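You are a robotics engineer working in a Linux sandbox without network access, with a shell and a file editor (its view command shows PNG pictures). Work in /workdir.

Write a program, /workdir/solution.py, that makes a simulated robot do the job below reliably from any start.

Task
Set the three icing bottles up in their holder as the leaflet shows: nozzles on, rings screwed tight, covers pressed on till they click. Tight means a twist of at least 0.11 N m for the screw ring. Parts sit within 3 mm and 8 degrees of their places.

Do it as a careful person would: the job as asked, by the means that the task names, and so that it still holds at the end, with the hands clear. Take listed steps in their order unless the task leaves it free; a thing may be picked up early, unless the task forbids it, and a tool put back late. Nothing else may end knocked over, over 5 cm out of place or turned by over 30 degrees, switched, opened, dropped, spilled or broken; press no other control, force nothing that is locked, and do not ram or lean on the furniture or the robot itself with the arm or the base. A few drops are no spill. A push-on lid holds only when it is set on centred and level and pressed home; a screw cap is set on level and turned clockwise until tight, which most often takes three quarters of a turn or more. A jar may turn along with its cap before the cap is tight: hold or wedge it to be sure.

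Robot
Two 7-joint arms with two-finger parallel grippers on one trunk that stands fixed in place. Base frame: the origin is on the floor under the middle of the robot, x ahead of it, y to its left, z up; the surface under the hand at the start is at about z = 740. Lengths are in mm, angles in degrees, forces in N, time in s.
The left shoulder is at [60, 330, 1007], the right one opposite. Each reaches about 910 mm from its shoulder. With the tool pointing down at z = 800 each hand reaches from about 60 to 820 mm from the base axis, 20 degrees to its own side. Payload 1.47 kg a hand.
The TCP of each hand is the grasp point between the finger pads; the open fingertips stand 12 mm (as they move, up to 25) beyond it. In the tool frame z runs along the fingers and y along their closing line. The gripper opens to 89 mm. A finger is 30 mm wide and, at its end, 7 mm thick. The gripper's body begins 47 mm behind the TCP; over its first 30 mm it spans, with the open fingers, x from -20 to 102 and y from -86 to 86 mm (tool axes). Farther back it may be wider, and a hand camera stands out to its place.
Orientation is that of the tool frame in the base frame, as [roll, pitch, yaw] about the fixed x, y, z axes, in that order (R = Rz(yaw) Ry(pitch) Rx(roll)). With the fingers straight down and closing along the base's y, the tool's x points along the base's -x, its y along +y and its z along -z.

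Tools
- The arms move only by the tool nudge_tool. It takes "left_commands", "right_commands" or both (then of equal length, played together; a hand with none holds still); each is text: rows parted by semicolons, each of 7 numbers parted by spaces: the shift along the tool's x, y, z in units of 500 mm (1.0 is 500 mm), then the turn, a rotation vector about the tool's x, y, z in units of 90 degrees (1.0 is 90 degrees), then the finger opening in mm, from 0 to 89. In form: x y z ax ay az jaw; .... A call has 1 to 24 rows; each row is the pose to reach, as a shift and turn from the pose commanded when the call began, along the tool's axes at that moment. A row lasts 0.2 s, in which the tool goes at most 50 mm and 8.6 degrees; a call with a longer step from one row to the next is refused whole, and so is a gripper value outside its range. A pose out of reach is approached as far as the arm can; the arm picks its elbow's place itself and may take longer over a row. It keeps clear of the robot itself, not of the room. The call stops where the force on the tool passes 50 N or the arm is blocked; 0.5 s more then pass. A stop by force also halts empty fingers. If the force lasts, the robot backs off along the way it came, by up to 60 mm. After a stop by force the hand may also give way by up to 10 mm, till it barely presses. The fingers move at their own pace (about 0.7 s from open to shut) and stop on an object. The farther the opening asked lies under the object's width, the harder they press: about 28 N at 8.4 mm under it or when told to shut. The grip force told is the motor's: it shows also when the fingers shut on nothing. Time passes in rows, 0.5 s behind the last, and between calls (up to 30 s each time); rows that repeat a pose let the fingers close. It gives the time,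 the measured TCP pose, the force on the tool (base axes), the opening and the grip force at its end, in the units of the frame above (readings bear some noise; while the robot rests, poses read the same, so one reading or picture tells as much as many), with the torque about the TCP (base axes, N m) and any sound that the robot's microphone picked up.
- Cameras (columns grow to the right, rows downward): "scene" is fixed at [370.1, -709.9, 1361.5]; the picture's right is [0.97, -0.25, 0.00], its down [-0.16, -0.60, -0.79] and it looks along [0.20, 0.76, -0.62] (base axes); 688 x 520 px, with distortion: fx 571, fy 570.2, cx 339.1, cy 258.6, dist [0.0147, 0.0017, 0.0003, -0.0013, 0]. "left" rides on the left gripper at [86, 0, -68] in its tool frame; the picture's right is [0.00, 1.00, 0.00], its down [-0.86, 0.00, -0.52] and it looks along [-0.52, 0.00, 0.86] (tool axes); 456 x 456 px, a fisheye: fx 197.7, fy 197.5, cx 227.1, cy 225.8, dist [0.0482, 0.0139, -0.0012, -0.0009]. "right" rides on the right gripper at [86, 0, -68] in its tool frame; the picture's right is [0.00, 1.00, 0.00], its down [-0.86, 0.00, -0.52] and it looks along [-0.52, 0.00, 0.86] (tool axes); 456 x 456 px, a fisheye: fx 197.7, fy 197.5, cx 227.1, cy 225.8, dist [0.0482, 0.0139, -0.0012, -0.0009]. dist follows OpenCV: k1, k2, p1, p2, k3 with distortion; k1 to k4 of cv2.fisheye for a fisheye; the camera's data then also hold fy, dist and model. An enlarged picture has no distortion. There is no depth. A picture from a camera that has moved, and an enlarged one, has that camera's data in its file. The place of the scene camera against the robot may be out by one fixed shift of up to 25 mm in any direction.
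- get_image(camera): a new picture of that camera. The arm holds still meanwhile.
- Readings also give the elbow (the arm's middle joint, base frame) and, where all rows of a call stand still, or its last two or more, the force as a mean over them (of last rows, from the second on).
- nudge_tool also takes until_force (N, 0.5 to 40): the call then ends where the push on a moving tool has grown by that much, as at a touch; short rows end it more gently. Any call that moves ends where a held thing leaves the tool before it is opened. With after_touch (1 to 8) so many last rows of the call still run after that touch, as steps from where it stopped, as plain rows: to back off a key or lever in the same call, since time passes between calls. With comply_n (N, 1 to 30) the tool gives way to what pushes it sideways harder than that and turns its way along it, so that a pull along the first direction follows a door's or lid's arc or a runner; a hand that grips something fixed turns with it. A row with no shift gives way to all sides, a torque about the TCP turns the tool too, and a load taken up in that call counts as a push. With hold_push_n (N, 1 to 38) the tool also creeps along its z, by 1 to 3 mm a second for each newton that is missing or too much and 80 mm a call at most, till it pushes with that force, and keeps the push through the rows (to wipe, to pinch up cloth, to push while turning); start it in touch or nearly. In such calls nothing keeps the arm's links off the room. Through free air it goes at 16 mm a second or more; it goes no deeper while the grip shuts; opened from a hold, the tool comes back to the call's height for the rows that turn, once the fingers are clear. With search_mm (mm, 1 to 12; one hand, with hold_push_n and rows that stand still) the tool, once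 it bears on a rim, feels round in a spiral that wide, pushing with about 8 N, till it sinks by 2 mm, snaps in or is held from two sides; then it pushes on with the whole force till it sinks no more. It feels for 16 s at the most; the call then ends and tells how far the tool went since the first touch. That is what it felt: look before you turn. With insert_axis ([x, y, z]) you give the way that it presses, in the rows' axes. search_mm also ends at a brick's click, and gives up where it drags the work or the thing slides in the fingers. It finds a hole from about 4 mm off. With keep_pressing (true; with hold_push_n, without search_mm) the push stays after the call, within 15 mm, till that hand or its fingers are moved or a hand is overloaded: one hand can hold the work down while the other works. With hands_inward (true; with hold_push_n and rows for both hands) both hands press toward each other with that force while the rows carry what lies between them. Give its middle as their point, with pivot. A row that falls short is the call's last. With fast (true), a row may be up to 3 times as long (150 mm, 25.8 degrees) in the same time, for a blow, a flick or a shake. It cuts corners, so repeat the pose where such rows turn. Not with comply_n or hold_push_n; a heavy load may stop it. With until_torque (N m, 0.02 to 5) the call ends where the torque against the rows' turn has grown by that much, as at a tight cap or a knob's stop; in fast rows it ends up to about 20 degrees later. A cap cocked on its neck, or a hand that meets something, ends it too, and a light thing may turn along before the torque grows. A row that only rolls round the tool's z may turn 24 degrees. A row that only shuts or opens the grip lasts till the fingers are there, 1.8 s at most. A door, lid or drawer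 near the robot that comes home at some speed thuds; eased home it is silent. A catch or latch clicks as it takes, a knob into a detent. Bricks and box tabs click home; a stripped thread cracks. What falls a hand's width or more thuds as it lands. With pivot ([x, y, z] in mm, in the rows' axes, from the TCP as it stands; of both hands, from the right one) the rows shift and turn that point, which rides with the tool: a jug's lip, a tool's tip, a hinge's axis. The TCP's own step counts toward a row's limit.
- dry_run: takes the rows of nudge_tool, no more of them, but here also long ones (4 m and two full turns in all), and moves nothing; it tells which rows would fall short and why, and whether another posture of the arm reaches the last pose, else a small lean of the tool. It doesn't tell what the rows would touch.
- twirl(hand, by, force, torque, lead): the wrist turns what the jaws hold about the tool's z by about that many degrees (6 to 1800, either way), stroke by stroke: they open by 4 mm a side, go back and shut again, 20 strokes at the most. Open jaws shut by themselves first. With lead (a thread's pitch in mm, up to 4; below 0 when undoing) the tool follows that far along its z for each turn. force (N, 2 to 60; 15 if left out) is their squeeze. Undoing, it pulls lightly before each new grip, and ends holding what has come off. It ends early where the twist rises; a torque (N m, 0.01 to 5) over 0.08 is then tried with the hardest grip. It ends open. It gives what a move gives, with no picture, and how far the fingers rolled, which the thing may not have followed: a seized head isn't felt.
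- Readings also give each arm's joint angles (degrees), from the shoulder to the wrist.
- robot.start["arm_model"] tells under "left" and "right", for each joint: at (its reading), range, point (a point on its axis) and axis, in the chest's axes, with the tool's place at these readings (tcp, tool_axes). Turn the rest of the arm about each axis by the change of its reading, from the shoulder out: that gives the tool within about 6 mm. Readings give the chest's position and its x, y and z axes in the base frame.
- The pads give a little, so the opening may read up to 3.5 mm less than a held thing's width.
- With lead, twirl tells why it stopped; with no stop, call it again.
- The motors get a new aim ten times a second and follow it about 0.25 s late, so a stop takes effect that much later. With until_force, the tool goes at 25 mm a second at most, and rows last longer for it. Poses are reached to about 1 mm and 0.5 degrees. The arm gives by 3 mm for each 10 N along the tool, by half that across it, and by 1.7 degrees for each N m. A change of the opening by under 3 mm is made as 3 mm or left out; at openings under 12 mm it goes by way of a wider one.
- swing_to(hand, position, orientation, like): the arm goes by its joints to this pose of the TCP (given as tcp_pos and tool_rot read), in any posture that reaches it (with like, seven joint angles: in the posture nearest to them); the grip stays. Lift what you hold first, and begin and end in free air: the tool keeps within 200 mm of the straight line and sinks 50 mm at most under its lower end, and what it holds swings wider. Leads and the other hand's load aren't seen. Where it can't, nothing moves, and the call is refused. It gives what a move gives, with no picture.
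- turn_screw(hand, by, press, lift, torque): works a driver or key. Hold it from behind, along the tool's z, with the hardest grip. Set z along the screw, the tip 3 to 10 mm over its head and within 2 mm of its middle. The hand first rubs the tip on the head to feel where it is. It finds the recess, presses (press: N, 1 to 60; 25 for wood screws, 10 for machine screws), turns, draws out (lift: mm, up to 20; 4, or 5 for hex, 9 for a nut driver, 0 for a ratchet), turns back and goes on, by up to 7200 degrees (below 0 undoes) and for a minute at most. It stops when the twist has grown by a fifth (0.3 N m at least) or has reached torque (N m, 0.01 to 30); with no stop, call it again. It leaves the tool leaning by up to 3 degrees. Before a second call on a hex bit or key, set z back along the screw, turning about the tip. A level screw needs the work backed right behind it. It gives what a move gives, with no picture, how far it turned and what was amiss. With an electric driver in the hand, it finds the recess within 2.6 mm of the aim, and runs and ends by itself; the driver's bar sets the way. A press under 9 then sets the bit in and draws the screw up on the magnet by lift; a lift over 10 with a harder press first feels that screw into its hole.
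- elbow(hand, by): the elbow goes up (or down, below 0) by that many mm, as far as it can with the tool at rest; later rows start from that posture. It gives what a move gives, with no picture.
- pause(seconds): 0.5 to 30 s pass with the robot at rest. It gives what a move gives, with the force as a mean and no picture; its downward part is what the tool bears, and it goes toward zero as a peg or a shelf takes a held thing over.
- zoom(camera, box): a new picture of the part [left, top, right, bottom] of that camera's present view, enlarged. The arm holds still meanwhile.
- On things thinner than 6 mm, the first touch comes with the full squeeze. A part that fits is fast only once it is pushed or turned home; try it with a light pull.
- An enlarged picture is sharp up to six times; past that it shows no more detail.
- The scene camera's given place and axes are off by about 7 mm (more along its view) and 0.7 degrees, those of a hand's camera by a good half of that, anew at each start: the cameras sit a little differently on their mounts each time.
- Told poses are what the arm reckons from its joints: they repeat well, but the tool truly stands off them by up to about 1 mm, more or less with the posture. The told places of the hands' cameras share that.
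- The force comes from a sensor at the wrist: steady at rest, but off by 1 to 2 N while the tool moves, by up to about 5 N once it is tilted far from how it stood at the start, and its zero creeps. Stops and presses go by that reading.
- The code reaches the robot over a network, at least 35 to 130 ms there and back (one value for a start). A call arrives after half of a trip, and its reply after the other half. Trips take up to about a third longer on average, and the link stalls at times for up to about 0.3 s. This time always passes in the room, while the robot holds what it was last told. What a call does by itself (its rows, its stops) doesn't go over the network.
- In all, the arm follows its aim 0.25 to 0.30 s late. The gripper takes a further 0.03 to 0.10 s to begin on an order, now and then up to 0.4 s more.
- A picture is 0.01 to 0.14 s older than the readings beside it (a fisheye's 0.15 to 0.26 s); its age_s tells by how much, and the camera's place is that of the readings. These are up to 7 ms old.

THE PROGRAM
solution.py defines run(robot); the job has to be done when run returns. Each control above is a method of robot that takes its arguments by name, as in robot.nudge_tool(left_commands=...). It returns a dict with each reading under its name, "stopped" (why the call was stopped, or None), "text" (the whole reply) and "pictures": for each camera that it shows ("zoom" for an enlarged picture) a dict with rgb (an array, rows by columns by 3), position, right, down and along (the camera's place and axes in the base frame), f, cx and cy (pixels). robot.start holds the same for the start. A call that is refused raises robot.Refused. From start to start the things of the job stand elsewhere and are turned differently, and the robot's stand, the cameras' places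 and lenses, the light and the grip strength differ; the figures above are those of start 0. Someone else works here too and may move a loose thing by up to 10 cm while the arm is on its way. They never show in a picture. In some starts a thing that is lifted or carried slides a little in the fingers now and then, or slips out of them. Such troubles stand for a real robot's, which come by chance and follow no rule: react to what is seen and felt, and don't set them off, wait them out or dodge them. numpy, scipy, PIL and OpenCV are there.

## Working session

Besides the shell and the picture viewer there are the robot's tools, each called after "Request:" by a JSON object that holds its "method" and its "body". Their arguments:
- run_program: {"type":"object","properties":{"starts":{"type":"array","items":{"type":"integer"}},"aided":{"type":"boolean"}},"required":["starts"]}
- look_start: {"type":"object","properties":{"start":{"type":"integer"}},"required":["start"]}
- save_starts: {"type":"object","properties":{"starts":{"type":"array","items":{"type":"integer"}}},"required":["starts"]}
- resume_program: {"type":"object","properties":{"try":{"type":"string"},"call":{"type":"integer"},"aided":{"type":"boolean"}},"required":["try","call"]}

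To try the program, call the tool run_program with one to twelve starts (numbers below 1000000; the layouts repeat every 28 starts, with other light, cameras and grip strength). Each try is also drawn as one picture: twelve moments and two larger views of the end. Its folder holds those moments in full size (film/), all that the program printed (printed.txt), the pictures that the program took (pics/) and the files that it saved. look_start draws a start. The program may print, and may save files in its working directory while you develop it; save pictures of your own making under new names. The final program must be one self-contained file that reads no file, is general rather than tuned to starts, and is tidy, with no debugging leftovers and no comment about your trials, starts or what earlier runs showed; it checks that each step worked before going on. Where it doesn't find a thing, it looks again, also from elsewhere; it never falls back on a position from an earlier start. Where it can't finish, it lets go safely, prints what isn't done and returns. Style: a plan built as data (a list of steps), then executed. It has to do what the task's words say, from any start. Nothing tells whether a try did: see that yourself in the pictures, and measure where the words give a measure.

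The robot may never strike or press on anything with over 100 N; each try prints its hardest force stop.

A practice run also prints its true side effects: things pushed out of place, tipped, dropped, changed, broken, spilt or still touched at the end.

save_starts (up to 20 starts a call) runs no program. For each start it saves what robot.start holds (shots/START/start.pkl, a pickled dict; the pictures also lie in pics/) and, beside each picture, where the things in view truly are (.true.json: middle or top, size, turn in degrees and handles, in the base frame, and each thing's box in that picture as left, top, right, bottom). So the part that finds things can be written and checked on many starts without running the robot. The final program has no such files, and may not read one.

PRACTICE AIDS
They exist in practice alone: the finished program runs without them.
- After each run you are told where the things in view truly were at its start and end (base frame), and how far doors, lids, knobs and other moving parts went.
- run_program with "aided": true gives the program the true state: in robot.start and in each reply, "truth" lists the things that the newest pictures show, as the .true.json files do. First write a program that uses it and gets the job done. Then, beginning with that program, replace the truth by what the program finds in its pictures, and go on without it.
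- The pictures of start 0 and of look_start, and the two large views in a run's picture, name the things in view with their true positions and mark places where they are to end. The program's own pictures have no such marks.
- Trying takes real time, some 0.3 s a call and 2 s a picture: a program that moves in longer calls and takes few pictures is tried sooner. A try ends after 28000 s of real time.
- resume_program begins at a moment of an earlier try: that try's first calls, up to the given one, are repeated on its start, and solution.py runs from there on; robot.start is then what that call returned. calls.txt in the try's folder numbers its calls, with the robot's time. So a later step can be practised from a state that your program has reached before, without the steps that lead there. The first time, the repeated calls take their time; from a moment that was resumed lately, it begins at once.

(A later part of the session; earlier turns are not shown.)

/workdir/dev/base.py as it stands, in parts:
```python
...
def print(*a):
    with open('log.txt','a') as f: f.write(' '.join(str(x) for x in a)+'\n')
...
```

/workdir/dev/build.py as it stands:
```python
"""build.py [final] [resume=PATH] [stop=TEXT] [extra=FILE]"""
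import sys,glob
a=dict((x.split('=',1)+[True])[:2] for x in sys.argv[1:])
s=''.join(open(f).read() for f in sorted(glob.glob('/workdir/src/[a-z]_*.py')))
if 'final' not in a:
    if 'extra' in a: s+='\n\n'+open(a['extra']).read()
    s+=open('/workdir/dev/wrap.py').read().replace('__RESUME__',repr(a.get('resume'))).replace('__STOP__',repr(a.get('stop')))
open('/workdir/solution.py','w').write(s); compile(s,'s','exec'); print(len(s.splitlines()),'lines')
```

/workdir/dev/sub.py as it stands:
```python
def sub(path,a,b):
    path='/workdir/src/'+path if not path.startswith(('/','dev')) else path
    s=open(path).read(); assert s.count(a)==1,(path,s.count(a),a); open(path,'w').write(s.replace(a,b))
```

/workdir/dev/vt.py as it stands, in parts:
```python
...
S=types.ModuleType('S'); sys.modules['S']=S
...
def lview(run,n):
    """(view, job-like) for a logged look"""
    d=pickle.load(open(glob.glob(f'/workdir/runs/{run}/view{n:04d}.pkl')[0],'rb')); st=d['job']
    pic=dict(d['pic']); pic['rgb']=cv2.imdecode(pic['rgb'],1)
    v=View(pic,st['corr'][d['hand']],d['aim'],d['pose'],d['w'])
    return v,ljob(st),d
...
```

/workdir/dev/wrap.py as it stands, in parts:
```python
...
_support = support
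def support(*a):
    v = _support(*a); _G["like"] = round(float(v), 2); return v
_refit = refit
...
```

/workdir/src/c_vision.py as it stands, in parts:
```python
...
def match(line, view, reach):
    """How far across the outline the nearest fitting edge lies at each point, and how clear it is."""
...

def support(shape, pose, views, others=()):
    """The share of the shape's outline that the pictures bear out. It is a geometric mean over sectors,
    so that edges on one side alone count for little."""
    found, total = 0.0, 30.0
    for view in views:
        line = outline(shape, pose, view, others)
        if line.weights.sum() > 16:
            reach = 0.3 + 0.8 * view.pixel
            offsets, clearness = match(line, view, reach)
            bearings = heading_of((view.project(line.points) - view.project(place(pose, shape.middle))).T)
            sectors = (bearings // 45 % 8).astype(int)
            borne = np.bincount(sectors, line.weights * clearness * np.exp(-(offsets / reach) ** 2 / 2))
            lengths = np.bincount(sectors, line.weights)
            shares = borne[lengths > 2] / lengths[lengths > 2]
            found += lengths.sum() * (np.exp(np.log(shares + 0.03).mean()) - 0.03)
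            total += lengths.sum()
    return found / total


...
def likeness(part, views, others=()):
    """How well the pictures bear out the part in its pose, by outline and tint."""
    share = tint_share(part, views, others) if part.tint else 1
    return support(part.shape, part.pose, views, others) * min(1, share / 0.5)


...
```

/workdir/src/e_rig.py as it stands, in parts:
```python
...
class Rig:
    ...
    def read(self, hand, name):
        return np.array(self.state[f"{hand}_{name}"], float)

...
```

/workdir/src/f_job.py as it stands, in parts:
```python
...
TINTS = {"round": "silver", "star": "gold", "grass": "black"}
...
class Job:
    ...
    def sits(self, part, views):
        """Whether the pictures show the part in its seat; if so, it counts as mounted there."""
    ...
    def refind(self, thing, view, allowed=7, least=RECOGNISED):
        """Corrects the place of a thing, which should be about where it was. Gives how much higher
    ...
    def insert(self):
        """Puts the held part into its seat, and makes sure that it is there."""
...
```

```bash
cd /workdir; cat > dev/r1.py <<'E'
"""r1.py RUNGLOB: replays refind / sits on logged close views, prints the scores"""
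import sys; sys.path.insert(0,'/workdir/dev')
from vt import *
import re,os
rec=[]
_refit=S.refit
def refit2(*a):
    v=_refit(*a); rec.append(v[0]); return v
S.refit=refit2
for d in sorted(glob.glob('/workdir/runs/'+sys.argv[1])):
    run=os.path.basename(d); L=open(d+'/log.txt').read().splitlines(); n=None; out={}; insurvey=False
    for l in L:
        if l.startswith('== '): insurvey='survey' in l or 'inspect' in l
        if m:=re.match(r'\s*#(\d+) look \w r=(\d+)',l): n,r=int(m[1]),int(m[2]); cache=None
        if (m:=re.search(r'-> (refind|sits)\((.*?)\) (\w* ?)like=(\S+)',l)) and r!=175:
            if cache is None: cache=lview(run,n)
            v,job,dd=cache; part=next(p for p in job.planner.things if str(p)==m[2])
            try:
                if m[1]=='refind': job.refind(part,v,14,0.0)
                else: job.sits(part,[v])
            except Trouble as e: print('  trouble',n,e)
            key=(m[1] if r!=150 else 'glance',part.kind if part.kind not in TINTS else 'nozzle')
            out.setdefault(key,[]).append((round(float(rec[-1]),2),n,float(m[4])))
    print(run,' | '.join(f"{k[0]} {k[1]} {min(v)}" for k,v in sorted(out.items())),flush=True)
E
export OMP_NUM_THREADS=1 OPENBLAS_NUM_THREADS=1; (timeout 560 python3 dev/r1.py '019_start1[2-7]' > /tmp/pa.txt 2>&1 &) ; timeout 560 python3 dev/r1.py '019_start2[0-3]' > /tmp/pb.txt 2>&1; sleep 45; cat /tmp/pa.txt /tmp/pb.txt
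```

```text
019_start12 glance bottle (0.51, 28, 0.53) | glance cover (0.55, 531, 0.54) | glance nozzle (0.1, 118, 0.32) | glance ring (0.44, 326, 0.45) | refind bottle (0.26, 228, 0.55) | refind cover (0.51, 617, 0.52) | refind holder (0.32, 55, 0.43) | refind nozzle (0.37, 151, 0.36) | refind ring (0.35, 548, 0.37) | sits bottle (0.56, 43, 0.56) | sits cover (0.49, 734, 0.52) | sits nozzle (0.52, 233, 0.57) | sits ring (0.52, 464, 0.52)
019_start13 glance bottle (0.52, 29, 0.52) | glance cover (0.61, 80, 0.56) | glance nozzle (0.3, 80, 0.37) | glance ring (0.46, 210, 0.47) | refind bottle (0.38, 124, 0.54) | refind cover (0.69, 354, 0.69) | refind holder (0.58, 39, 0.59) | refind nozzle (0.44, 82, 0.39) | refind ring (0.47, 134, 0.47) | sits bottle (0.54, 44, 0.54) | sits nozzle (0.57, 112, 0.59) | sits ring (0.54, 225, 0.55)
019_start14 glance bottle (0.48, 29, 0.5) | glance cover (0.59, 210, 0.57) | glance nozzle (0.24, 80, 0.28) | glance ring (0.47, 292, 0.48) | refind bottle (0.36, 125, 0.46) | refind cover (0.63, 410, 0.59) | refind holder (0.39, 56, 0.51) | refind nozzle (0.44, 82, 0.42) | refind ring (0.48, 329, 0.48) | sits bottle (0.58, 61, 0.58) | sits nozzle (0.52, 112, 0.55) | sits ring (0.56, 342, 0.56)
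019_start15 glance bottle (0.55, 67, 0.57) | glance cover (0.39, 244, 0.48) | glance nozzle (0.2, 67, 0.28) | glance ring (0.46, 67, 0.46) | refind bottle (0.32, 128, 0.6) | refind cover (0.38, 422, 0.5) | refind holder (0.6, 77, 0.63) | refind nozzle (0.48, 103, 0.58) | refind ring (0.47, 355, 0.48) | sits bottle (0.54, 65, 0.55) | sits cover (0.59, 484, 0.57) | sits nozzle (0.49, 116, 0.57) | sits ring (0.54, 351, 0.55)
019_start16 glance bottle (0.46, 65, 0.49) | glance cover (0.47, 47, 0.5) | glance nozzle (0.26, 100, 0.37) | glance ring (0.43, 47, 0.42) | refind bottle (0.28, 93, 0.5) | refind cover (0.62, 428, 0.57) | refind holder (0.55, 75, 0.62) | refind nozzle (0.39, 85, 0.45) | refind ring (0.46, 451, 0.46) | sits bottle (0.59, 44, 0.6) | sits nozzle (0.5, 115, 0.54) | sits ring (0.44, 278, 0.48)
019_start17 glance bottle (0.49, 29, 0.52) | glance cover (0.44, 154, 0.56) | glance nozzle (0.34, 29, 0.4) | glance ring (0.44, 253, 0.44) | refind bottle (0.34, 164, 0.56) | refind cover (0.64, 418, 0.61) | refind holder (0.6, 39, 0.68) | refind nozzle (0.5, 82, 0.48) | refind ring (0.46, 470, 0.53) | sits bottle (0.55, 44, 0.56) | sits nozzle (0.52, 151, 0.57) | sits ring (0.54, 188, 0.54)
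019_start20 glance bottle (0.48, 29, 0.5) | glance cover (0.47, 47, 0.47) | glance nozzle (0.25, 85, 0.39) | glance ring (0.45, 65, 0.45) | refind bottle (0.49, 130, 0.5) | refind cover (0.65, 396, 0.61) | refind holder (0.35, 57, 0.52) | refind nozzle (0.37, 87, 0.37) | refind ring (0.31, 423, 0.47) | sits bottle (0.56, 62, 0.56) | sits nozzle (0.49, 118, 0.53) | sits ring (0.49, 152, 0.48)
019_start21 glance bottle (0.53, 28, 0.56) | glance cover (0.5, 46, 0.48) | glance nozzle (0.31, 80, 0.34) | glance ring (0.48, 63, 0.48) | refind bottle (0.48, 213, 0.51) | refind cover (0.64, 374, 0.63) | refind holder (0.65, 56, 0.67) | refind nozzle (0.4, 82, 0.41) | refind ring (0.46, 404, 0.47) | sits bottle (0.56, 43, 0.56) | sits cover (0.46, 390, 0.5) | sits nozzle (0.49, 95, 0.54) | sits ring (0.5, 147, 0.5)
019_start22 glance bottle (0.52, 65, 0.55) | glance cover (0.54, 137, 0.54) | glance nozzle (0.24, 83, 0.29) | glance ring (0.47, 300, 0.47) | refind bottle (0.45, 129, 0.5) | refind cover (0.54, 379, 0.51) | refind holder (0.52, 39, 0.65) | refind nozzle (0.39, 85, 0.38) | refind ring (0.37, 219, 0.39) | sits bottle (0.52, 80, 0.53) | sits cover (0.43, 440, 0.48) | sits nozzle (0.57, 99, 0.55) | sits ring (0.47, 315, 0.48)
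019_start23 glance bottle (0.52, 29, 0.54) | glance cover (0.5, 99, 0.5) | glance nozzle (0.19, 99, 0.33) | glance ring (0.46, 284, 0.46) | refind bottle (0.36, 294, 0.56) | refind cover (0.61, 385, 0.56) | refind holder (0.68, 74, 0.67) | refind nozzle (0.46, 101, 0.51) | refind ring (0.28, 371, 0.36) | sits bottle (0.56, 44, 0.56) | sits nozzle (0.53, 114, 0.57) | sits ring (0.5, 220, 0.52)
```

```bash
cd /workdir; cat dev/sv.py; python3 dev/sv.py 3 1 019_start12:228 55 118 019_start23:371 99 019_start16:93
```

```text
"""sv.py cols scale run:n run:n ... -> /tmp/m.png with the believed outlines (suffix r = raw)"""
import sys; sys.path.insert(0,'/workdir/dev')
from vt import *
ims=[]
for a in sys.argv[3:]:
    if ':' in a: run,a=a.split(':'); run=run+'/../'+run if False else run
    v,job,d=lview(run,int(a.rstrip('r'))); im=overlay(v,[] if a.endswith('r') else job.planner.standing(),float(sys.argv[2]))
    cv2.putText(im,run[-7:]+':'+a,(5,20),0,.6,(255,255,0),2); ims.append(im)
sheet(ims,int(sys.argv[1]))
```

View /tmp/m.png

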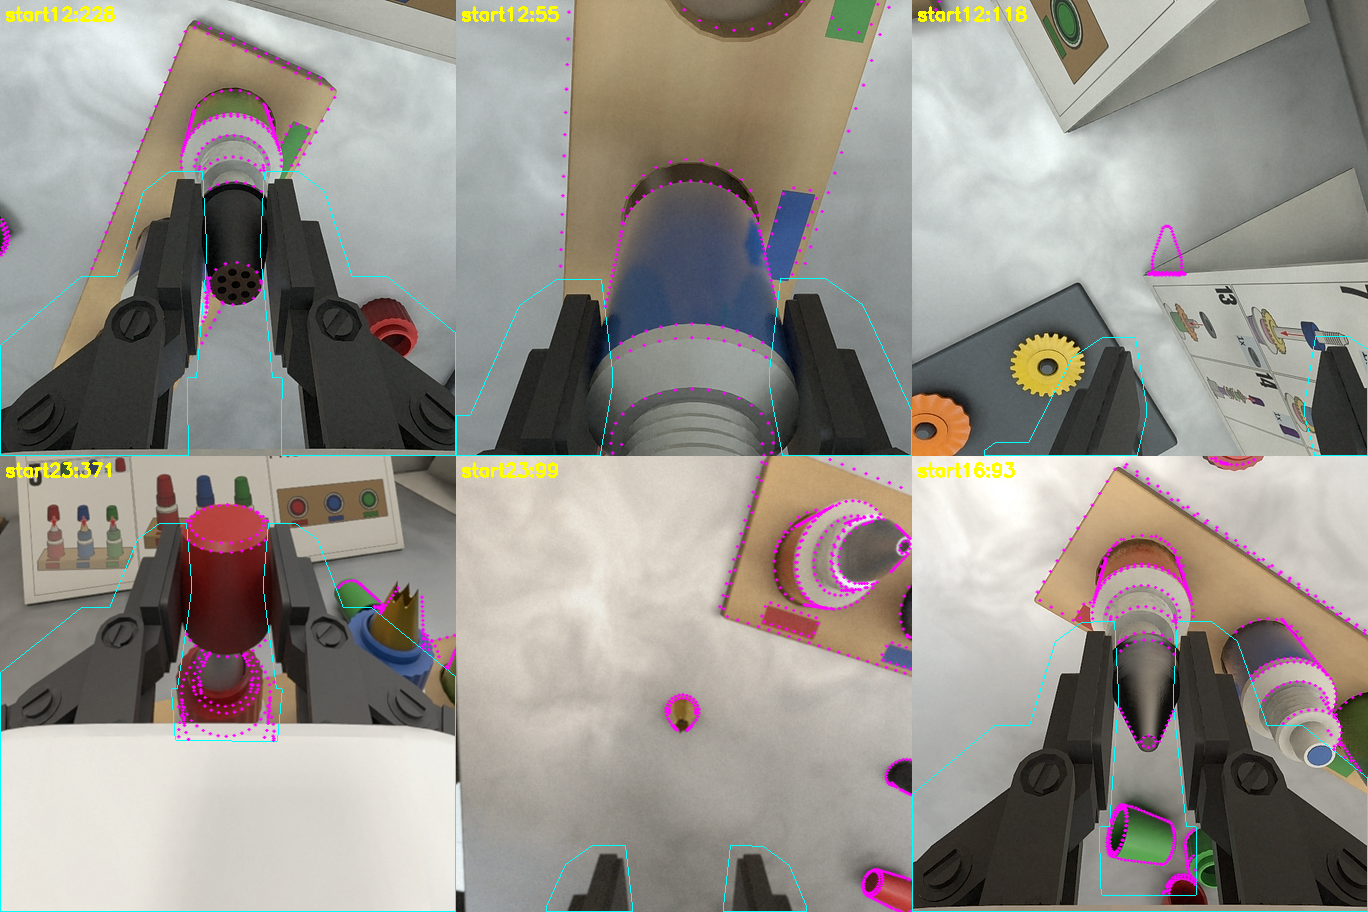

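```bash
cd /workdir; cat dev/sub.py; python3 - <<'E'
import sys; sys.path.insert(0,'dev')
from sub import sub
sub('c_vision.py','''def support(shape, pose, views, others=()):
    """The share of the shape's outline that the pictures bear out. It is a geometric mean over sectors,
    so that edges on one side alone count for little."""
''','''def support(shape, pose, views, others=(), strict=False):
    """The share of the shape's outline that the pictures bear out. If strict, it is a geometric mean
    over sectors, so that edges on one side alone count for little."""
''')
sub('c_vision.py','''            found += lengths.sum() * (np.exp(np.log(shares + 0.03).mean()) - 0.03)
''','''            found += lengths.sum() * (np.exp(np.log(shares + 0.03).mean()) - 0.03) if strict else borne.sum()
''')
sub('c_vision.py','''    return support(part.shape, part.pose, views, others) * min(1, share / 0.5)''','''    return support(part.shape, part.pose, views, others, strict=True) * min(1, share / 0.5)''')
E
sed -i 's/^def support(\*a):/def support(*a, **k):/; s/v = _support(\*a);/v = _support(*a, **k);/' dev/wrap.py
cat dev/s3.py; cat dev/s2.py | head -40
```

```text
def sub(path,a,b):
    path='/workdir/src/'+path if not path.startswith(('/','dev')) else path
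    s=open(path).read(); assert s.count(a)==1,(path,s.count(a),a); open(path,'w').write(s.replace(a,b))
"""s3.py i n RUNGLOB: replays all logged surveys with the present code"""
import sys; sys.path.insert(0,'/workdir/dev')
from s2 import *
runs=sorted(r.split('/')[-1] for r in glob.glob('/workdir/runs/'+sys.argv[3]))[int(sys.argv[1])::int(sys.argv[2])]
sc={}
_sits=Job.sits; _refit=S.refit
def refit2(*a):
    v=_refit(*a); sc['last']=v[0]; return v
S.refit=refit2
def sits(self,part,views):
    o=_sits(self,part,views); sc[str(part)]=(o,sc['last']); return o
Job.sits=sits
for run in runs:
    for k,ns in enumerate(surveys(run)):
        job,V,truth=survey_views(run,ns); sc.clear(); t=time.time()
        try:
            job.understand(V)
        except Trouble as e: print(run,k,'TROUBLE',e); continue
        out=[]
        for p in job.planner.things:
            if p.pose is None: out.append(f'{p}:NONE'); continue
            if p.mounted:
                if str(p) in sc and (sc[str(p)][1]<.42 or terr(truth,p)>3): out.append(f'{p}^{sc[str(p)][1]:.2f}/{terr(truth,p):.0f}')
                continue
            l=likeness(p,V,job.planner.standing(p)); e=terr(truth,p)
            if l<.38 or e>3: out.append(f'{p}:{l:.2f}/{e:.0f}')
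        out+=[f'{n} not seated {v[1]:.2f}' for n,v in sc.items() if n!='last' and not v[0]]
        print(run,k,f'{time.time()-t:.0f}s',*out,flush=True)
"""helpers: replay a logged survey"""
import sys,re; sys.path.insert(0,'/workdir/dev')
from vt import *
def surveys(run):
    L=open(f'/workdir/runs/{run}/log.txt').read().splitlines(); out=[]
    for l in L:
        if re.match(r'\s*(== )?survey\(',l): out.append([])
        m=re.match(r'\s*#(\d+) look . r=175',l)
        if m: out[-1].append(int(m.group(1)))
    return [o for o in out if len(o)==16]
def survey_views(run,ns):
    v,job,d=lview(run,ns[-1]); V=[]; truth={}
    for n in ns:
        d=pickle.load(open(f'/workdir/runs/{run}/view{n:04d}.pkl','rb')); pic=dict(d['pic']); pic['rgb']=cv2.imdecode(pic['rgb'],1)
        V.append(View(pic,job.rig.corrections[d['hand']],d['aim'],d['pose'],d['w']))
        for t in d['truth'] or []: truth[(t['name'],tuple(t['centre']))]=t
    return job,V,list(truth.values())
def terr(truth,part,pose=None):
    key={"holder":"holder","bottle":"icing bottle","ring":"screw ring","cover":"nozzle cover"}.get(part.kind,part.kind+" nozzle")
    m=place(part.pose if pose is None else pose,part.shape.middle)
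    return min([length(m-t['centre']) for t in truth if key in t['name']]+[999])
```

```bash
cd /workdir; python3 dev/build.py; cp -r src dev/src_020
```

```text
1743 lines
```

Request:
{"method": "run_program", "body": {"starts": [24,25,26,27,28,29,30,31,13,41,54,52], "aided": true}}

```text
start 24: the program ran to its end; ended at 711 s after 467 calls; force stops 0; side effects: none; picture: runs/020_start24/film.png
truly, at the start (base frame, mm): bottle holder middle [595.0, -23.0, 755.0], turned -88.0 degrees; icing bottle middle [698.0, 94.0, 791.0], turned 62.0 degrees; round nozzle middle [374.0, 190.0, 758.0], turned -78.0 degrees; icing bottle middle [545.0, 163.0, 791.0], turned -106.0 degrees; star nozzle middle [711.0, -23.0, 759.0], turned 128.0 degrees; icing bottle middle [494.0, -32.0, 791.0], turned -176.0 degrees; grass nozzle middle [460.0, 172.0, 756.0], turned 66.0 degrees; screw ring middle [371.0, -68.0, 753.0], turned 102.0 degrees; nozzle cover middle [740.0, -101.0, 756.0], turned 88.0 degrees; screw ring middle [671.0, -217.0, 753.0], turned -56.0 degrees; nozzle cover middle [687.0, -128.0, 756.0], turned 95.0 degrees; screw ring middle [571.0, -215.0, 753.0], turned -170.0 degrees; nozzle cover middle [302.0, -124.0, 756.0], turned 1.0 degrees; wavy wheel middle [608.0, -378.0, 763.0], turned -90.0 degrees; stitch wheel middle [518.0, -378.0, 763.0], turned -90.0 degrees; roller spindle middle [698.0, -462.0, 835.0], turned -90.0 degrees
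truly, at the end (base frame, mm): bottle holder middle [593.0, -24.0, 755.0], turned -89.0 degrees; icing bottle middle [592.0, 60.0, 797.0], turned -104.0 degrees; round nozzle middle [593.0, 60.0, 856.0], turned 159.0 degrees; icing bottle middle [593.0, -25.0, 797.0], turned 6.0 degrees; star nozzle middle [592.0, -24.0, 857.0], turned -45.0 degrees; icing bottle middle [596.0, -109.0, 797.0], turned 127.0 degrees; grass nozzle middle [595.0, -109.0, 854.0], turned -21.0 degrees; screw ring middle [592.0, 60.0, 836.0], turned -5.0 degrees; nozzle cover middle [592.0, 60.0, 864.0], turned 162.0 degrees; screw ring middle [593.0, -25.0, 837.0], turned 90.0 degrees; nozzle cover middle [593.0, -25.0, 864.0], turned 162.0 degrees; screw ring middle [596.0, -109.0, 836.0], turned 12.0 degrees; nozzle cover middle [596.0, -109.0, 864.0], turned -172.0 degrees; edge wheel middle [518.0, -462.0, 763.0], turned -90.0 degrees; folded blue t-shirt middle [538.0, 420.0, 771.0], turned -89.0 degrees; stitch wheel middle [518.0, -378.0, 763.0], turned -90.0 degrees
All done.

start 25: the program ran to its end; ended at 703 s after 463 calls; force stops 0; side effects: none; picture: runs/020_start25/film.png
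truly, at the start (base frame, mm): bottle holder middle [588.0, 9.0, 755.0], turned -86.0 degrees; icing bottle middle [601.0, 190.0, 791.0], turned 119.0 degrees; round nozzle middle [532.0, -190.0, 758.0], turned -176.0 degrees; icing bottle middle [521.0, 194.0, 791.0], turned 101.0 degrees; star nozzle middle [486.0, 52.0, 759.0], turned 113.0 degrees; icing bottle middle [752.0, 240.0, 791.0], turned -15.0 degrees; grass nozzle middle [385.0, 31.0, 756.0], turned -36.0 degrees; screw ring middle [637.0, -227.0, 753.0], turned 16.0 degrees; nozzle cover middle [396.0, -153.0, 756.0], turned -77.0 degrees; screw ring middle [681.0, 74.0, 753.0], turned -119.0 degrees; nozzle cover middle [679.0, 5.0, 756.0], turned -100.0 degrees; screw ring middle [327.0, -232.0, 753.0], turned 103.0 degrees; nozzle cover middle [483.0, -52.0, 756.0], turned -73.0 degrees; folded blue t-shirt middle [538.0, 471.0, 771.0], turned -89.0 degrees; folded blue t-shirt middle [548.0, 475.0, 750.0], turned -91.0 degrees; stitch wheel middle [518.0, -328.0, 763.0], turned -90.0 degrees
truly, at the end (base frame, mm): bottle holder middle [587.0, 10.0, 755.0], turned -87.0 degrees; icing bottle middle [582.0, 94.0, 797.0], turned -10.0 degrees; round nozzle middle [582.0, 93.0, 856.0], turned 130.0 degrees; icing bottle middle [586.0, 10.0, 797.0], turned -158.0 degrees; star nozzle middle [587.0, 10.0, 857.0], turned -41.0 degrees; icing bottle middle [591.0, -75.0, 797.0], turned 136.0 degrees; grass nozzle middle [592.0, -75.0, 854.0], turned -166.0 degrees; screw ring middle [582.0, 94.0, 836.0], turned -82.0 degrees; nozzle cover middle [582.0, 94.0, 864.0], turned 165.0 degrees; screw ring middle [586.0, 10.0, 836.0], turned 66.0 degrees; nozzle cover middle [586.0, 10.0, 864.0],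 turned 174.0 degrees; screw ring middle [591.0, -75.0, 836.0], turned -32.0 degrees; nozzle cover middle [591.0, -75.0, 864.0], turned -151.0 degrees; folded blue t-shirt middle [538.0, 471.0, 771.0], turned -89.0 degrees; edge wheel middle [518.0, -412.0, 763.0], turned -90.0 degrees; folded blue t-shirt middle [548.0, 475.0, 750.0], turned -91.0 degrees
All done.

start 26: the program ran to its end; ended at 1281 s after 922 calls; force stops 0; side effects: none; picture: runs/020_start26/film.png
truly, at the start (base frame, mm): bottle holder middle [737.0, 89.0, 755.0], turned 5.0 degrees; icing bottle middle [616.0, 306.0, 791.0], turned 87.0 degrees; round nozzle middle [812.0, 286.0, 758.0], turned 129.0 degrees; icing bottle middle [530.0, 205.0, 791.0], turned -171.0 degrees; star nozzle middle [619.0, 217.0, 759.0], turned -55.0 degrees; icing bottle middle [522.0, 132.0, 791.0], turned 150.0 degrees; grass nozzle middle [557.0, 335.0, 756.0], turned -118.0 degrees; screw ring middle [757.0, 205.0, 753.0], turned 19.0 degrees; nozzle cover middle [546.0, 27.0, 756.0], turned -33.0 degrees; screw ring middle [468.0, 1.0, 753.0], turned -155.0 degrees; nozzle cover middle [751.0, -158.0, 756.0], turned 96.0 degrees; screw ring middle [601.0, -77.0, 753.0], turned -16.0 degrees; nozzle cover middle [495.0, -160.0, 756.0], turned 99.0 degrees; stitch wheel middle [618.0, -278.0, 763.0], turned -90.0 degrees; edge wheel middle [618.0, -362.0, 763.0], turned -90.0 degrees; wavy wheel middle [708.0, -278.0, 763.0], turned -90.0 degrees
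truly, at the end (base frame, mm): bottle holder middle [734.0, 86.0, 755.0], turned 3.0 degrees; icing bottle middle [650.0, 80.0, 797.0], turned -84.0 degrees; round nozzle middle [650.0, 81.0, 856.0], turned -41.0 degrees; icing bottle middle [733.0, 86.0, 797.0], turned -118.0 degrees; star nozzle middle [733.0, 86.0, 857.0], turned -46.0 degrees; icing bottle middle [819.0, 90.0, 797.0], turned 147.0 degrees; grass nozzle middle [819.0, 91.0, 854.0], turned 138.0 degrees; screw ring middle [650.0, 80.0, 837.0], turned -130.0 degrees; nozzle cover middle [650.0, 80.0, 864.0], turned 169.0 degrees; screw ring middle [734.0, 86.0, 841.0], turned -52.0 degrees; nozzle cover middle [751.0, -158.0, 756.0], turned 96.0 degrees; screw ring middle [819.0, 90.0, 841.0], turned 79.0 degrees; nozzle cover middle [495.0, -160.0, 756.0], turned 99.0 degrees; folded blue t-shirt middle [638.0, 520.0, 771.0], turned -89.0 degrees
mount red ring: the red ring is not where it was
screw blue ring: the blue ring stands too high
screw blue ring: the blue ring stands too high
screw blue ring: the blue ring stands too high
screw blue ring: the blue ring stands too high
screw blue ring: the blue ring stands too high
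screw green ring: the green ring stands too high
screw green ring: the green ring stands too high
screw green ring: swing_to was refused: it found no way there; nothing moved
screw green ring: the green ring stands too high
screw green ring: the green ring stands too high
Not done: screw blue ring, screw green ring, mount blue cover, press blue cover, mount green cover, press green cover, inspect

start 27: the program ran to its end; ended at 974 s after 650 calls; force stops 0; side effects: none; picture: runs/020_start27/film.png
truly, at the start (base frame, mm): bottle holder middle [531.0, 14.0, 755.0], turned 154.0 degrees; icing bottle middle [576.0, 171.0, 791.0], turned 112.0 degrees; round nozzle middle [700.0, 141.0, 758.0], turned 85.0 degrees; icing bottle middle [407.0, 186.0, 791.0], turned -138.0 degrees; star nozzle middle [645.0, 194.0, 759.0], turned 150.0 degrees; icing bottle middle [724.0, 243.0, 791.0], turned 116.0 degrees; grass nozzle middle [740.0, 74.0, 756.0], turned -135.0 degrees; screw ring middle [702.0, -89.0, 753.0], turned 104.0 degrees; nozzle cover middle [739.0, -185.0, 756.0], turned -19.0 degrees; screw ring middle [535.0, -168.0, 753.0], turned 147.0 degrees; nozzle cover middle [515.0, -242.0, 756.0], turned -116.0 degrees; screw ring middle [772.0, -104.0, 753.0], turned 20.0 degrees; nozzle cover middle [631.0, -200.0, 756.0], turned -6.0 degrees; stitch wheel middle [568.0, -328.0, 763.0], turned -90.0 degrees; edge wheel middle [568.0, -412.0, 763.0], turned -90.0 degrees; wavy wheel middle [658.0, -328.0, 763.0], turned -90.0 degrees
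truly, at the end (base frame, mm): bottle holder middle [531.0, 13.0, 755.0], turned 153.0 degrees; icing bottle middle [607.0, -25.0, 797.0], turned -136.0 degrees; round nozzle middle [607.0, -25.0, 856.0], turned -133.0 degrees; icing bottle middle [530.0, 12.0, 797.0], turned 54.0 degrees; star nozzle middle [530.0, 12.0, 857.0], turned -33.0 degrees; icing bottle middle [454.0, 50.0, 797.0], turned -35.0 degrees; grass nozzle middle [454.0, 50.0, 854.0], turned 61.0 degrees; screw ring middle [607.0, -25.0, 836.0], turned -130.0 degrees; nozzle cover middle [608.0, -18.0, 867.0], turned 49.0 degrees; screw ring middle [530.0, 12.0, 836.0], turned -80.0 degrees; nozzle cover middle [530.0, 12.0, 864.0], turned -110.0 degrees; screw ring middle [454.0, 50.0, 836.0], turned -114.0 degrees; nozzle cover middle [454.0, 50.0, 864.0], turned 165.0 degrees; folded blue t-shirt middle [588.0, 471.0, 771.0], turned -89.0 degrees; edge wheel middle [568.0, -412.0, 763.0], turned -90.0 degrees; folded blue t-shirt middle [598.0, 475.0, 750.0], turned -91.0 degrees
mount red cover: swing_to was refused: it found no way there; nothing moved
press red cover: the red cover is not where it was
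press red cover: the red cover is not where it was
press red cover: the red cover is not where it was
press red cover: the red cover is not where it was
press red cover: the red cover is not where it was
Not done: press red cover

start 28: the program ran to its end; ended at 991 s after 657 calls; force stops 0; side effects: none; picture: runs/020_start28/film.png
truly, at the start (base frame, mm): bottle holder middle [583.0, -33.0, 755.0], turned -77.0 degrees; icing bottle middle [702.0, -19.0, 791.0], turned 134.0 degrees; round nozzle middle [406.0, -76.0, 758.0], turned -54.0 degrees; icing bottle middle [716.0, 154.0, 791.0], turned 59.0 degrees; star nozzle middle [470.0, 100.0, 759.0], turned -79.0 degrees; icing bottle middle [359.0, 27.0, 791.0], turned 150.0 degrees; grass nozzle middle [517.0, 227.0, 756.0], turned 128.0 degrees; screw ring middle [418.0, -331.0, 753.0], turned -176.0 degrees; nozzle cover middle [680.0, -254.0, 756.0], turned -167.0 degrees; screw ring middle [591.0, -225.0, 753.0], turned 128.0 degrees; nozzle cover middle [707.0, -172.0, 756.0], turned 127.0 degrees; screw ring middle [430.0, -216.0, 753.0], turned 11.0 degrees; nozzle cover middle [456.0, -135.0, 756.0], turned 103.0 degrees; stitch wheel middle [518.0, -378.0, 763.0], turned -90.0 degrees; folded blue t-shirt middle [538.0, 421.0, 771.0], turned -89.0 degrees; wavy wheel middle [608.0, -378.0, 763.0], turned -90.0 degrees
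truly, at the end (base frame, mm): bottle holder middle [583.0, -34.0, 755.0], turned -78.0 degrees; icing bottle middle [564.0, 49.0, 797.0], turned -49.0 degrees; round nozzle middle [565.0, 49.0, 856.0], turned 107.0 degrees; icing bottle middle [584.0, -34.0, 797.0], turned -170.0 degrees; star nozzle middle [584.0, -33.0, 857.0], turned 143.0 degrees; icing bottle middle [601.0, -116.0, 797.0], turned -34.0 degrees; grass nozzle middle [601.0, -115.0, 854.0], turned -57.0 degrees; screw ring middle [564.0, 49.0, 836.0], turned -28.0 degrees; nozzle cover middle [564.0, 49.0, 864.0], turned 159.0 degrees; screw ring middle [584.0, -34.0, 836.0], turned 65.0 degrees; nozzle cover middle [678.0, -144.0, 756.0], turned 68.0 degrees; screw ring middle [601.0, -116.0, 836.0], turned -173.0 degrees; nozzle cover middle [601.0, -116.0, 864.0], turned -165.0 degrees; edge wheel middle [518.0, -462.0, 763.0], turned -90.0 degrees; folded blue t-shirt middle [538.0, 421.0, 771.0], turned -89.0 degrees; stitch wheel middle [518.0, -378.0, 763.0], turned -90.0 degrees
mount blue cover: the blue cover is not in the fingers as it should be
mount blue cover: no arm can bring the blue cover to its place
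mount blue cover: no arm can bring the blue cover to its place
mount blue cover: no arm can bring the blue cover to its place
mount blue cover: no arm can bring the blue cover to its place
Not done: mount blue cover, press blue cover, inspect

start 29: the program ran to its end; ended at 705 s after 470 calls; force stops 0; side effects: none; picture: runs/020_start29/film.png
truly, at the start (base frame, mm): bottle holder middle [648.0, -85.0, 755.0], turned -90.0 degrees; icing bottle middle [353.0, 107.0, 791.0], turned 120.0 degrees; round nozzle middle [471.0, 150.0, 758.0], turned -74.0 degrees; icing bottle middle [566.0, 88.0, 791.0], turned 111.0 degrees; star nozzle middle [775.0, -10.0, 759.0], turned 76.0 degrees; icing bottle middle [764.0, 117.0, 791.0], turned 53.0 degrees; grass nozzle middle [661.0, -310.0, 756.0], turned 64.0 degrees; screw ring middle [521.0, -125.0, 753.0], turned -102.0 degrees; nozzle cover middle [466.0, -279.0, 756.0], turned 154.0 degrees; screw ring middle [496.0, -210.0, 753.0], turned 84.0 degrees; nozzle cover middle [479.0, 60.0, 756.0], turned -154.0 degrees; screw ring middle [768.0, -69.0, 753.0], turned -102.0 degrees; nozzle cover middle [558.0, -232.0, 756.0], turned 69.0 degrees; stitch wheel middle [568.0, -428.0, 763.0], turned -90.0 degrees; folded blue t-shirt middle [588.0, 371.0, 771.0], turned -89.0 degrees; edge wheel middle [568.0, -512.0, 763.0], turned -90.0 degrees
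truly, at the end (base frame, mm): bottle holder middle [647.0, -84.0, 755.0], turned -90.0 degrees; icing bottle middle [649.0, 1.0, 797.0], turned -105.0 degrees; round nozzle middle [649.0, 1.0, 856.0], turned 121.0 degrees; icing bottle middle [648.0, -84.0, 797.0], turned 38.0 degrees; star nozzle middle [648.0, -83.0, 857.0], turned -100.0 degrees; icing bottle middle [646.0, -169.0, 797.0], turned -124.0 degrees; grass nozzle middle [646.0, -169.0, 854.0], turned -129.0 degrees; screw ring middle [649.0, 1.0, 836.0], turned 63.0 degrees; nozzle cover middle [649.0, 1.0, 864.0], turned 156.0 degrees; screw ring middle [648.0, -84.0, 836.0], turned 25.0 degrees; nozzle cover middle [648.0, -84.0, 864.0], turned -145.0 degrees; screw ring middle [646.0, -169.0, 836.0], turned 97.0 degrees; nozzle cover middle [646.0, -169.0, 864.0], turned 177.0 degrees; edge wheel middle [568.0, -512.0, 763.0], turned -90.0 degrees; stitch wheel middle [568.0, -428.0, 763.0], turned -90.0 degrees; folded blue t-shirt middle [588.0, 371.0, 771.0], turned -89.0 degrees
All done.

start 30: the program ran to its end; ended at 740 s after 505 calls; force stops 0; side effects: none; picture: runs/020_start30/film.png
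truly, at the start (base frame, mm): bottle holder middle [607.0, 10.0, 755.0], turned -89.0 degrees; icing bottle middle [691.0, 41.0, 791.0], turned 84.0 degrees; round nozzle middle [422.0, 203.0, 758.0], turned -37.0 degrees; icing bottle middle [730.0, 272.0, 791.0], turned -16.0 degrees; star nozzle middle [700.0, 188.0, 759.0], turned -66.0 degrees; icing bottle middle [510.0, 193.0, 791.0], turned -31.0 degrees; grass nozzle middle [612.0, 227.0, 756.0], turned -58.0 degrees; screw ring middle [496.0, -239.0, 753.0], turned -87.0 degrees; nozzle cover middle [495.0, -120.0, 756.0], turned 19.0 degrees; screw ring middle [468.0, 42.0, 753.0], turned 149.0 degrees; nozzle cover middle [708.0, -82.0, 756.0], turned -116.0 degrees; screw ring middle [409.0, -111.0, 753.0], turned -90.0 degrees; nozzle cover middle [702.0, -209.0, 756.0], turned 158.0 degrees; stitch wheel middle [518.0, -328.0, 763.0], turned -90.0 degrees; wavy wheel middle [608.0, -328.0, 763.0], turned -90.0 degrees; edge wheel middle [518.0, -412.0, 763.0], turned -90.0 degrees
truly, at the end (base frame, mm): bottle holder middle [605.0, 9.0, 755.0], turned -89.0 degrees; icing bottle middle [603.0, 95.0, 797.0], turned -81.0 degrees; round nozzle middle [603.0, 95.0, 856.0], turned 143.0 degrees; icing bottle middle [605.0, 9.0, 797.0], turned 73.0 degrees; star nozzle middle [606.0, 9.0, 857.0], turned -6.0 degrees; icing bottle middle [606.0, -76.0, 797.0], turned -162.0 degrees; grass nozzle middle [605.0, -76.0, 854.0], turned 123.0 degrees; screw ring middle [603.0, 95.0, 836.0], turned 123.0 degrees; nozzle cover middle [603.0, 95.0, 864.0], turned -172.0 degrees; screw ring middle [605.0, 9.0, 836.0], turned -63.0 degrees; nozzle cover middle [605.0, 9.0, 864.0], turned 168.0 degrees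; screw ring middle [606.0, -76.0, 837.0], turned -113.0 degrees; nozzle cover middle [606.0, -76.0, 864.0], turned 156.0 degrees; folded blue t-shirt middle [538.0, 471.0, 771.0], turned -89.0 degrees; edge wheel middle [518.0, -412.0, 763.0], turned -90.0 degrees; folded blue t-shirt middle [548.0, 475.0, 750.0], turned -91.0 degrees
mount green grass: the grass nozzle is not where it was
All done.

start 31: the program ran to its end; ended at 724 s after 479 calls; force stops 0; side effects: none; picture: runs/020_start31/film.png
truly, at the start (base frame, mm): bottle holder middle [593.0, -41.0, 755.0], turned -93.0 degrees; icing bottle middle [689.0, 213.0, 791.0], turned 19.0 degrees; round nozzle middle [489.0, 25.0, 758.0], turned -41.0 degrees; icing bottle middle [407.0, 160.0, 791.0], turned 35.0 degrees; star nozzle middle [732.0, 121.0, 759.0], turned 113.0 degrees; icing bottle middle [496.0, 176.0, 791.0], turned -34.0 degrees; grass nozzle middle [578.0, 135.0, 756.0], turned 172.0 degrees; screw ring middle [718.0, -19.0, 753.0], turned -26.0 degrees; nozzle cover middle [725.0, -100.0, 756.0], turned -67.0 degrees; screw ring middle [562.0, -217.0, 753.0], turned -54.0 degrees; nozzle cover middle [480.0, -129.0, 756.0], turned 129.0 degrees; screw ring middle [428.0, 78.0, 753.0], turned -179.0 degrees; nozzle cover middle [376.0, -92.0, 756.0], turned -19.0 degrees; stitch wheel middle [518.0, -378.0, 763.0], turned -90.0 degrees; folded blue t-shirt middle [538.0, 421.0, 771.0], turned -89.0 degrees; folded blue t-shirt middle [548.0, 425.0, 750.0], turned -91.0 degrees
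truly, at the end (base frame, mm): bottle holder middle [591.0, -39.0, 755.0], turned -92.0 degrees; icing bottle middle [594.0, 45.0, 797.0], turned -119.0 degrees; round nozzle middle [594.0, 45.0, 856.0], turned -180.0 degrees; icing bottle middle [590.0, -40.0, 797.0], turned -109.0 degrees; star nozzle middle [590.0, -40.0, 857.0], turned -76.0 degrees; icing bottle middle [586.0, -125.0, 797.0], turned 160.0 degrees; grass nozzle middle [586.0, -124.0, 854.0], turned 50.0 degrees; screw ring middle [594.0, 44.0, 837.0], turned 171.0 degrees; nozzle cover middle [594.0, 44.0, 864.0], turned 129.0 degrees; screw ring middle [590.0, -40.0, 836.0], turned 117.0 degrees; nozzle cover middle [590.0, -40.0, 864.0], turned 179.0 degrees; screw ring middle [586.0, -125.0, 836.0], turned -2.0 degrees; nozzle cover middle [586.0, -125.0, 864.0], turned -160.0 degrees; edge wheel middle [518.0, -462.0, 763.0], turned -90.0 degrees; folded blue t-shirt middle [538.0, 421.0, 771.0], turned -89.0 degrees; stitch wheel middle [518.0, -378.0, 763.0], turned -90.0 degrees
mount red ring: the red ring is not where it was
All done.

start 13: the program ran to its end; ended at 734 s after 479 calls; force stops 0; side effects: none; picture: runs/020_start13/film.png
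truly, at the start (base frame, mm): bottle holder middle [619.0, 107.0, 755.0], turned 92.0 degrees; icing bottle middle [462.0, 141.0, 791.0], turned -8.0 degrees; round nozzle middle [693.0, 168.0, 758.0], turned 87.0 degrees; icing bottle middle [464.0, 291.0, 791.0], turned 73.0 degrees; star nozzle middle [661.0, 287.0, 759.0], turned 4.0 degrees; icing bottle middle [381.0, 204.0, 791.0], turned 133.0 degrees; grass nozzle middle [579.0, -173.0, 756.0], turned -78.0 degrees; screw ring middle [473.0, -233.0, 753.0], turned 164.0 degrees; nozzle cover middle [721.0, 22.0, 756.0], turned 78.0 degrees; screw ring middle [664.0, -127.0, 753.0], turned -31.0 degrees; nozzle cover middle [699.0, -210.0, 756.0], turned 86.0 degrees; screw ring middle [392.0, -79.0, 753.0], turned 54.0 degrees; nozzle cover middle [524.0, 48.0, 756.0], turned -70.0 degrees; stitch wheel middle [518.0, -328.0, 763.0], turned -90.0 degrees; wavy wheel middle [608.0, -328.0, 763.0], turned -90.0 degrees; edge wheel middle [518.0, -412.0, 763.0], turned -90.0 degrees
truly, at the end (base frame, mm): bottle holder middle [622.0, 108.0, 755.0], turned 91.0 degrees; icing bottle middle [624.0, 23.0, 797.0], turned 141.0 degrees; round nozzle middle [624.0, 23.0, 856.0], turned 179.0 degrees; icing bottle middle [623.0, 107.0, 797.0], turned -129.0 degrees; star nozzle middle [623.0, 107.0, 857.0], turned 176.0 degrees; icing bottle middle [621.0, 193.0, 797.0], turned -60.0 degrees; grass nozzle middle [621.0, 193.0, 854.0], turned 133.0 degrees; screw ring middle [624.0, 23.0, 836.0], turned -62.0 degrees; nozzle cover middle [624.0, 23.0, 864.0], turned -132.0 degrees; screw ring middle [623.0, 107.0, 836.0], turned 110.0 degrees; nozzle cover middle [623.0, 107.0, 864.0], turned 176.0 degrees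; screw ring middle [621.0, 193.0, 836.0], turned -109.0 degrees; nozzle cover middle [621.0, 193.0, 864.0], turned 175.0 degrees; folded blue t-shirt middle [538.0, 471.0, 771.0], turned -89.0 degrees; edge wheel middle [518.0, -412.0, 763.0], turned -90.0 degrees; folded blue t-shirt middle [548.0, 475.0, 750.0], turned -91.0 degrees
All done.

start 41: the program ran to its end; ended at 806 s after 525 calls; force stops 0; side effects: none; picture: runs/020_start41/film.png
truly, at the start (base frame, mm): bottle holder middle [619.0, 107.0, 755.0], turned 92.0 degrees; icing bottle middle [462.0, 141.0, 791.0], turned -8.0 degrees; round nozzle middle [693.0, 168.0, 758.0], turned 87.0 degrees; icing bottle middle [464.0, 291.0, 791.0], turned 73.0 degrees; star nozzle middle [661.0, 287.0, 759.0], turned 4.0 degrees; icing bottle middle [381.0, 204.0, 791.0], turned 133.0 degrees; grass nozzle middle [579.0, -173.0, 756.0], turned -78.0 degrees; screw ring middle [473.0, -233.0, 753.0], turned 164.0 degrees; nozzle cover middle [721.0, 21.0, 756.0], turned 78.0 degrees; screw ring middle [664.0, -128.0, 753.0], turned -31.0 degrees; nozzle cover middle [699.0, -210.0, 756.0], turned 86.0 degrees; screw ring middle [392.0, -79.0, 753.0], turned 54.0 degrees; nozzle cover middle [524.0, 47.0, 756.0], turned -70.0 degrees; stitch wheel middle [518.0, -328.0, 763.0], turned -90.0 degrees; wavy wheel middle [608.0, -328.0, 763.0], turned -90.0 degrees; edge wheel middle [518.0, -412.0, 763.0], turned -90.0 degrees
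truly, at the end (base frame, mm): bottle holder middle [617.0, 107.0, 755.0], turned 92.0 degrees; icing bottle middle [620.0, 23.0, 797.0], turned 158.0 degrees; round nozzle middle [620.0, 23.0, 856.0], turned -153.0 degrees; icing bottle middle [616.0, 107.0, 797.0], turned -125.0 degrees; star nozzle middle [617.0, 107.0, 857.0], turned -179.0 degrees; icing bottle middle [614.0, 192.0, 797.0], turned -59.0 degrees; grass nozzle middle [614.0, 192.0, 854.0], turned 128.0 degrees; screw ring middle [620.0, 23.0, 836.0], turned -64.0 degrees; nozzle cover middle [620.0, 23.0, 864.0], turned -147.0 degrees; screw ring middle [616.0, 107.0, 836.0], turned 103.0 degrees; nozzle cover middle [616.0, 107.0, 864.0], turned 169.0 degrees; screw ring middle [614.0, 192.0, 836.0], turned -112.0 degrees; nozzle cover middle [614.0, 192.0, 864.0], turned -177.0 degrees; folded blue t-shirt middle [538.0, 470.0, 771.0], turned -89.0 degrees; edge wheel middle [518.0, -412.0, 763.0], turned -90.0 degrees; folded blue t-shirt middle [548.0, 474.0, 750.0], turned -91.0 degrees
mount red ring: the red ring is not in the fingers as it should be
All done.

start 54: the program ran to its end; ended at 1232 s after 888 calls; force stops 0; side effects: none; picture: runs/020_start54/film.png
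truly, at the start (base frame, mm): bottle holder middle [737.0, 89.0, 755.0], turned 5.0 degrees; icing bottle middle [616.0, 306.0, 791.0], turned 87.0 degrees; round nozzle middle [812.0, 286.0, 758.0], turned 129.0 degrees; icing bottle middle [530.0, 205.0, 791.0], turned -171.0 degrees; star nozzle middle [619.0, 217.0, 759.0], turned -55.0 degrees; icing bottle middle [522.0, 132.0, 791.0], turned 150.0 degrees; grass nozzle middle [557.0, 335.0, 756.0], turned -118.0 degrees; screw ring middle [757.0, 205.0, 753.0], turned 19.0 degrees; nozzle cover middle [546.0, 27.0, 756.0], turned -33.0 degrees; screw ring middle [468.0, 1.0, 753.0], turned -155.0 degrees; nozzle cover middle [751.0, -158.0, 756.0], turned 96.0 degrees; screw ring middle [601.0, -77.0, 753.0], turned -16.0 degrees; nozzle cover middle [495.0, -160.0, 756.0], turned 99.0 degrees; stitch wheel middle [618.0, -278.0, 763.0], turned -90.0 degrees
truly, at the end (base frame, mm): bottle holder middle [738.0, 89.0, 755.0], turned 2.0 degrees; icing bottle middle [654.0, 86.0, 797.0], turned -37.0 degrees; round nozzle middle [654.0, 86.0, 856.0], turned -39.0 degrees; icing bottle middle [738.0, 89.0, 797.0], turned -119.0 degrees; star nozzle middle [737.0, 89.0, 857.0], turned -48.0 degrees; icing bottle middle [823.0, 92.0, 797.0], turned 174.0 degrees; grass nozzle middle [823.0, 92.0, 854.0], turned 137.0 degrees; screw ring middle [654.0, 86.0, 836.0], turned -118.0 degrees; nozzle cover middle [654.0, 86.0, 864.0], turned 158.0 degrees; screw ring middle [738.0, 89.0, 842.0], turned 49.0 degrees; nozzle cover middle [751.0, -158.0, 756.0], turned 96.0 degrees; screw ring middle [823.0, 92.0, 842.0], turned -107.0 degrees; nozzle cover middle [495.0, -160.0, 756.0], turned 99.0 degrees;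 folded blue t-shirt middle [638.0, 520.0, 771.0], turned -89.0 degrees
mount green grass: the grass nozzle is not where it was
screw blue ring: the blue ring stands too high
screw blue ring: the blue ring stands too high
screw blue ring: the blue ring stands too high
screw blue ring: the blue ring stands too high
screw blue ring: the blue ring stands too high
screw green ring: the green ring stands too high
screw green ring: the green ring stands too high
screw green ring: the green ring stands too high
screw green ring: the green ring stands too high
screw green ring: the green ring stands too high
Not done: screw blue ring, screw green ring, mount blue cover, press blue cover, mount green cover, press green cover, inspect

start 52: the program ran to its end; ended at 751 s after 499 calls; force stops 0; side effects: none; picture: runs/020_start52/film.png
truly, at the start (base frame, mm): bottle holder middle [595.0, -22.0, 755.0], turned -88.0 degrees; icing bottle middle [698.0, 94.0, 791.0], turned 62.0 degrees; round nozzle middle [374.0, 190.0, 758.0], turned -78.0 degrees; icing bottle middle [545.0, 164.0, 791.0], turned -106.0 degrees; star nozzle middle [711.0, -23.0, 759.0], turned 128.0 degrees; icing bottle middle [494.0, -32.0, 791.0], turned -176.0 degrees; grass nozzle middle [460.0, 172.0, 756.0], turned 66.0 degrees; screw ring middle [371.0, -68.0, 753.0], turned 102.0 degrees; nozzle cover middle [740.0, -101.0, 756.0], turned 88.0 degrees; screw ring middle [671.0, -217.0, 753.0], turned -56.0 degrees; nozzle cover middle [688.0, -128.0, 756.0], turned 95.0 degrees; screw ring middle [571.0, -215.0, 753.0], turned -170.0 degrees; nozzle cover middle [302.0, -124.0, 756.0], turned 1.0 degrees; folded blue t-shirt middle [538.0, 421.0, 771.0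], turned -89.0 degrees; folded blue t-shirt middle [548.0, 425.0, 750.0], turned -91.0 degrees; stitch wheel middle [518.0, -378.0, 763.0], turned -90.0 degrees
truly, at the end (base frame, mm): bottle holder middle [593.0, -22.0, 755.0], turned -87.0 degrees; icing bottle middle [588.0, 63.0, 797.0], turned -105.0 degrees; round nozzle middle [588.0, 63.0, 856.0], turned 173.0 degrees; icing bottle middle [593.0, -22.0, 797.0], turned -29.0 degrees; star nozzle middle [593.0, -22.0, 857.0], turned -79.0 degrees; icing bottle middle [598.0, -106.0, 797.0], turned 125.0 degrees; grass nozzle middle [597.0, -106.0, 854.0], turned -24.0 degrees; screw ring middle [588.0, 63.0, 836.0], turned -4.0 degrees; nozzle cover middle [588.0, 63.0, 864.0], turned 159.0 degrees; screw ring middle [593.0, -22.0, 836.0], turned 51.0 degrees; nozzle cover middle [593.0, -22.0, 864.0], turned 160.0 degrees; screw ring middle [598.0, -106.0, 836.0], turned 10.0 degrees; nozzle cover middle [598.0, -106.0, 864.0], turned -163.0 degrees; edge wheel middle [518.0, -462.0, 763.0], turned -90.0 degrees; folded blue t-shirt middle [538.0, 421.0, 771.0], turned -89.0 degrees; stitch wheel middle [518.0, -378.0, 763.0], turned -90.0 degrees
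truly, parts that move: light switch rocker turns from -7 (shut) to 7 (open) degrees: 7 at the start, 7 to 7 on the way, 7 at the end
mount green bottle: swing_to was refused: it found no way there; nothing moved
All done.
```

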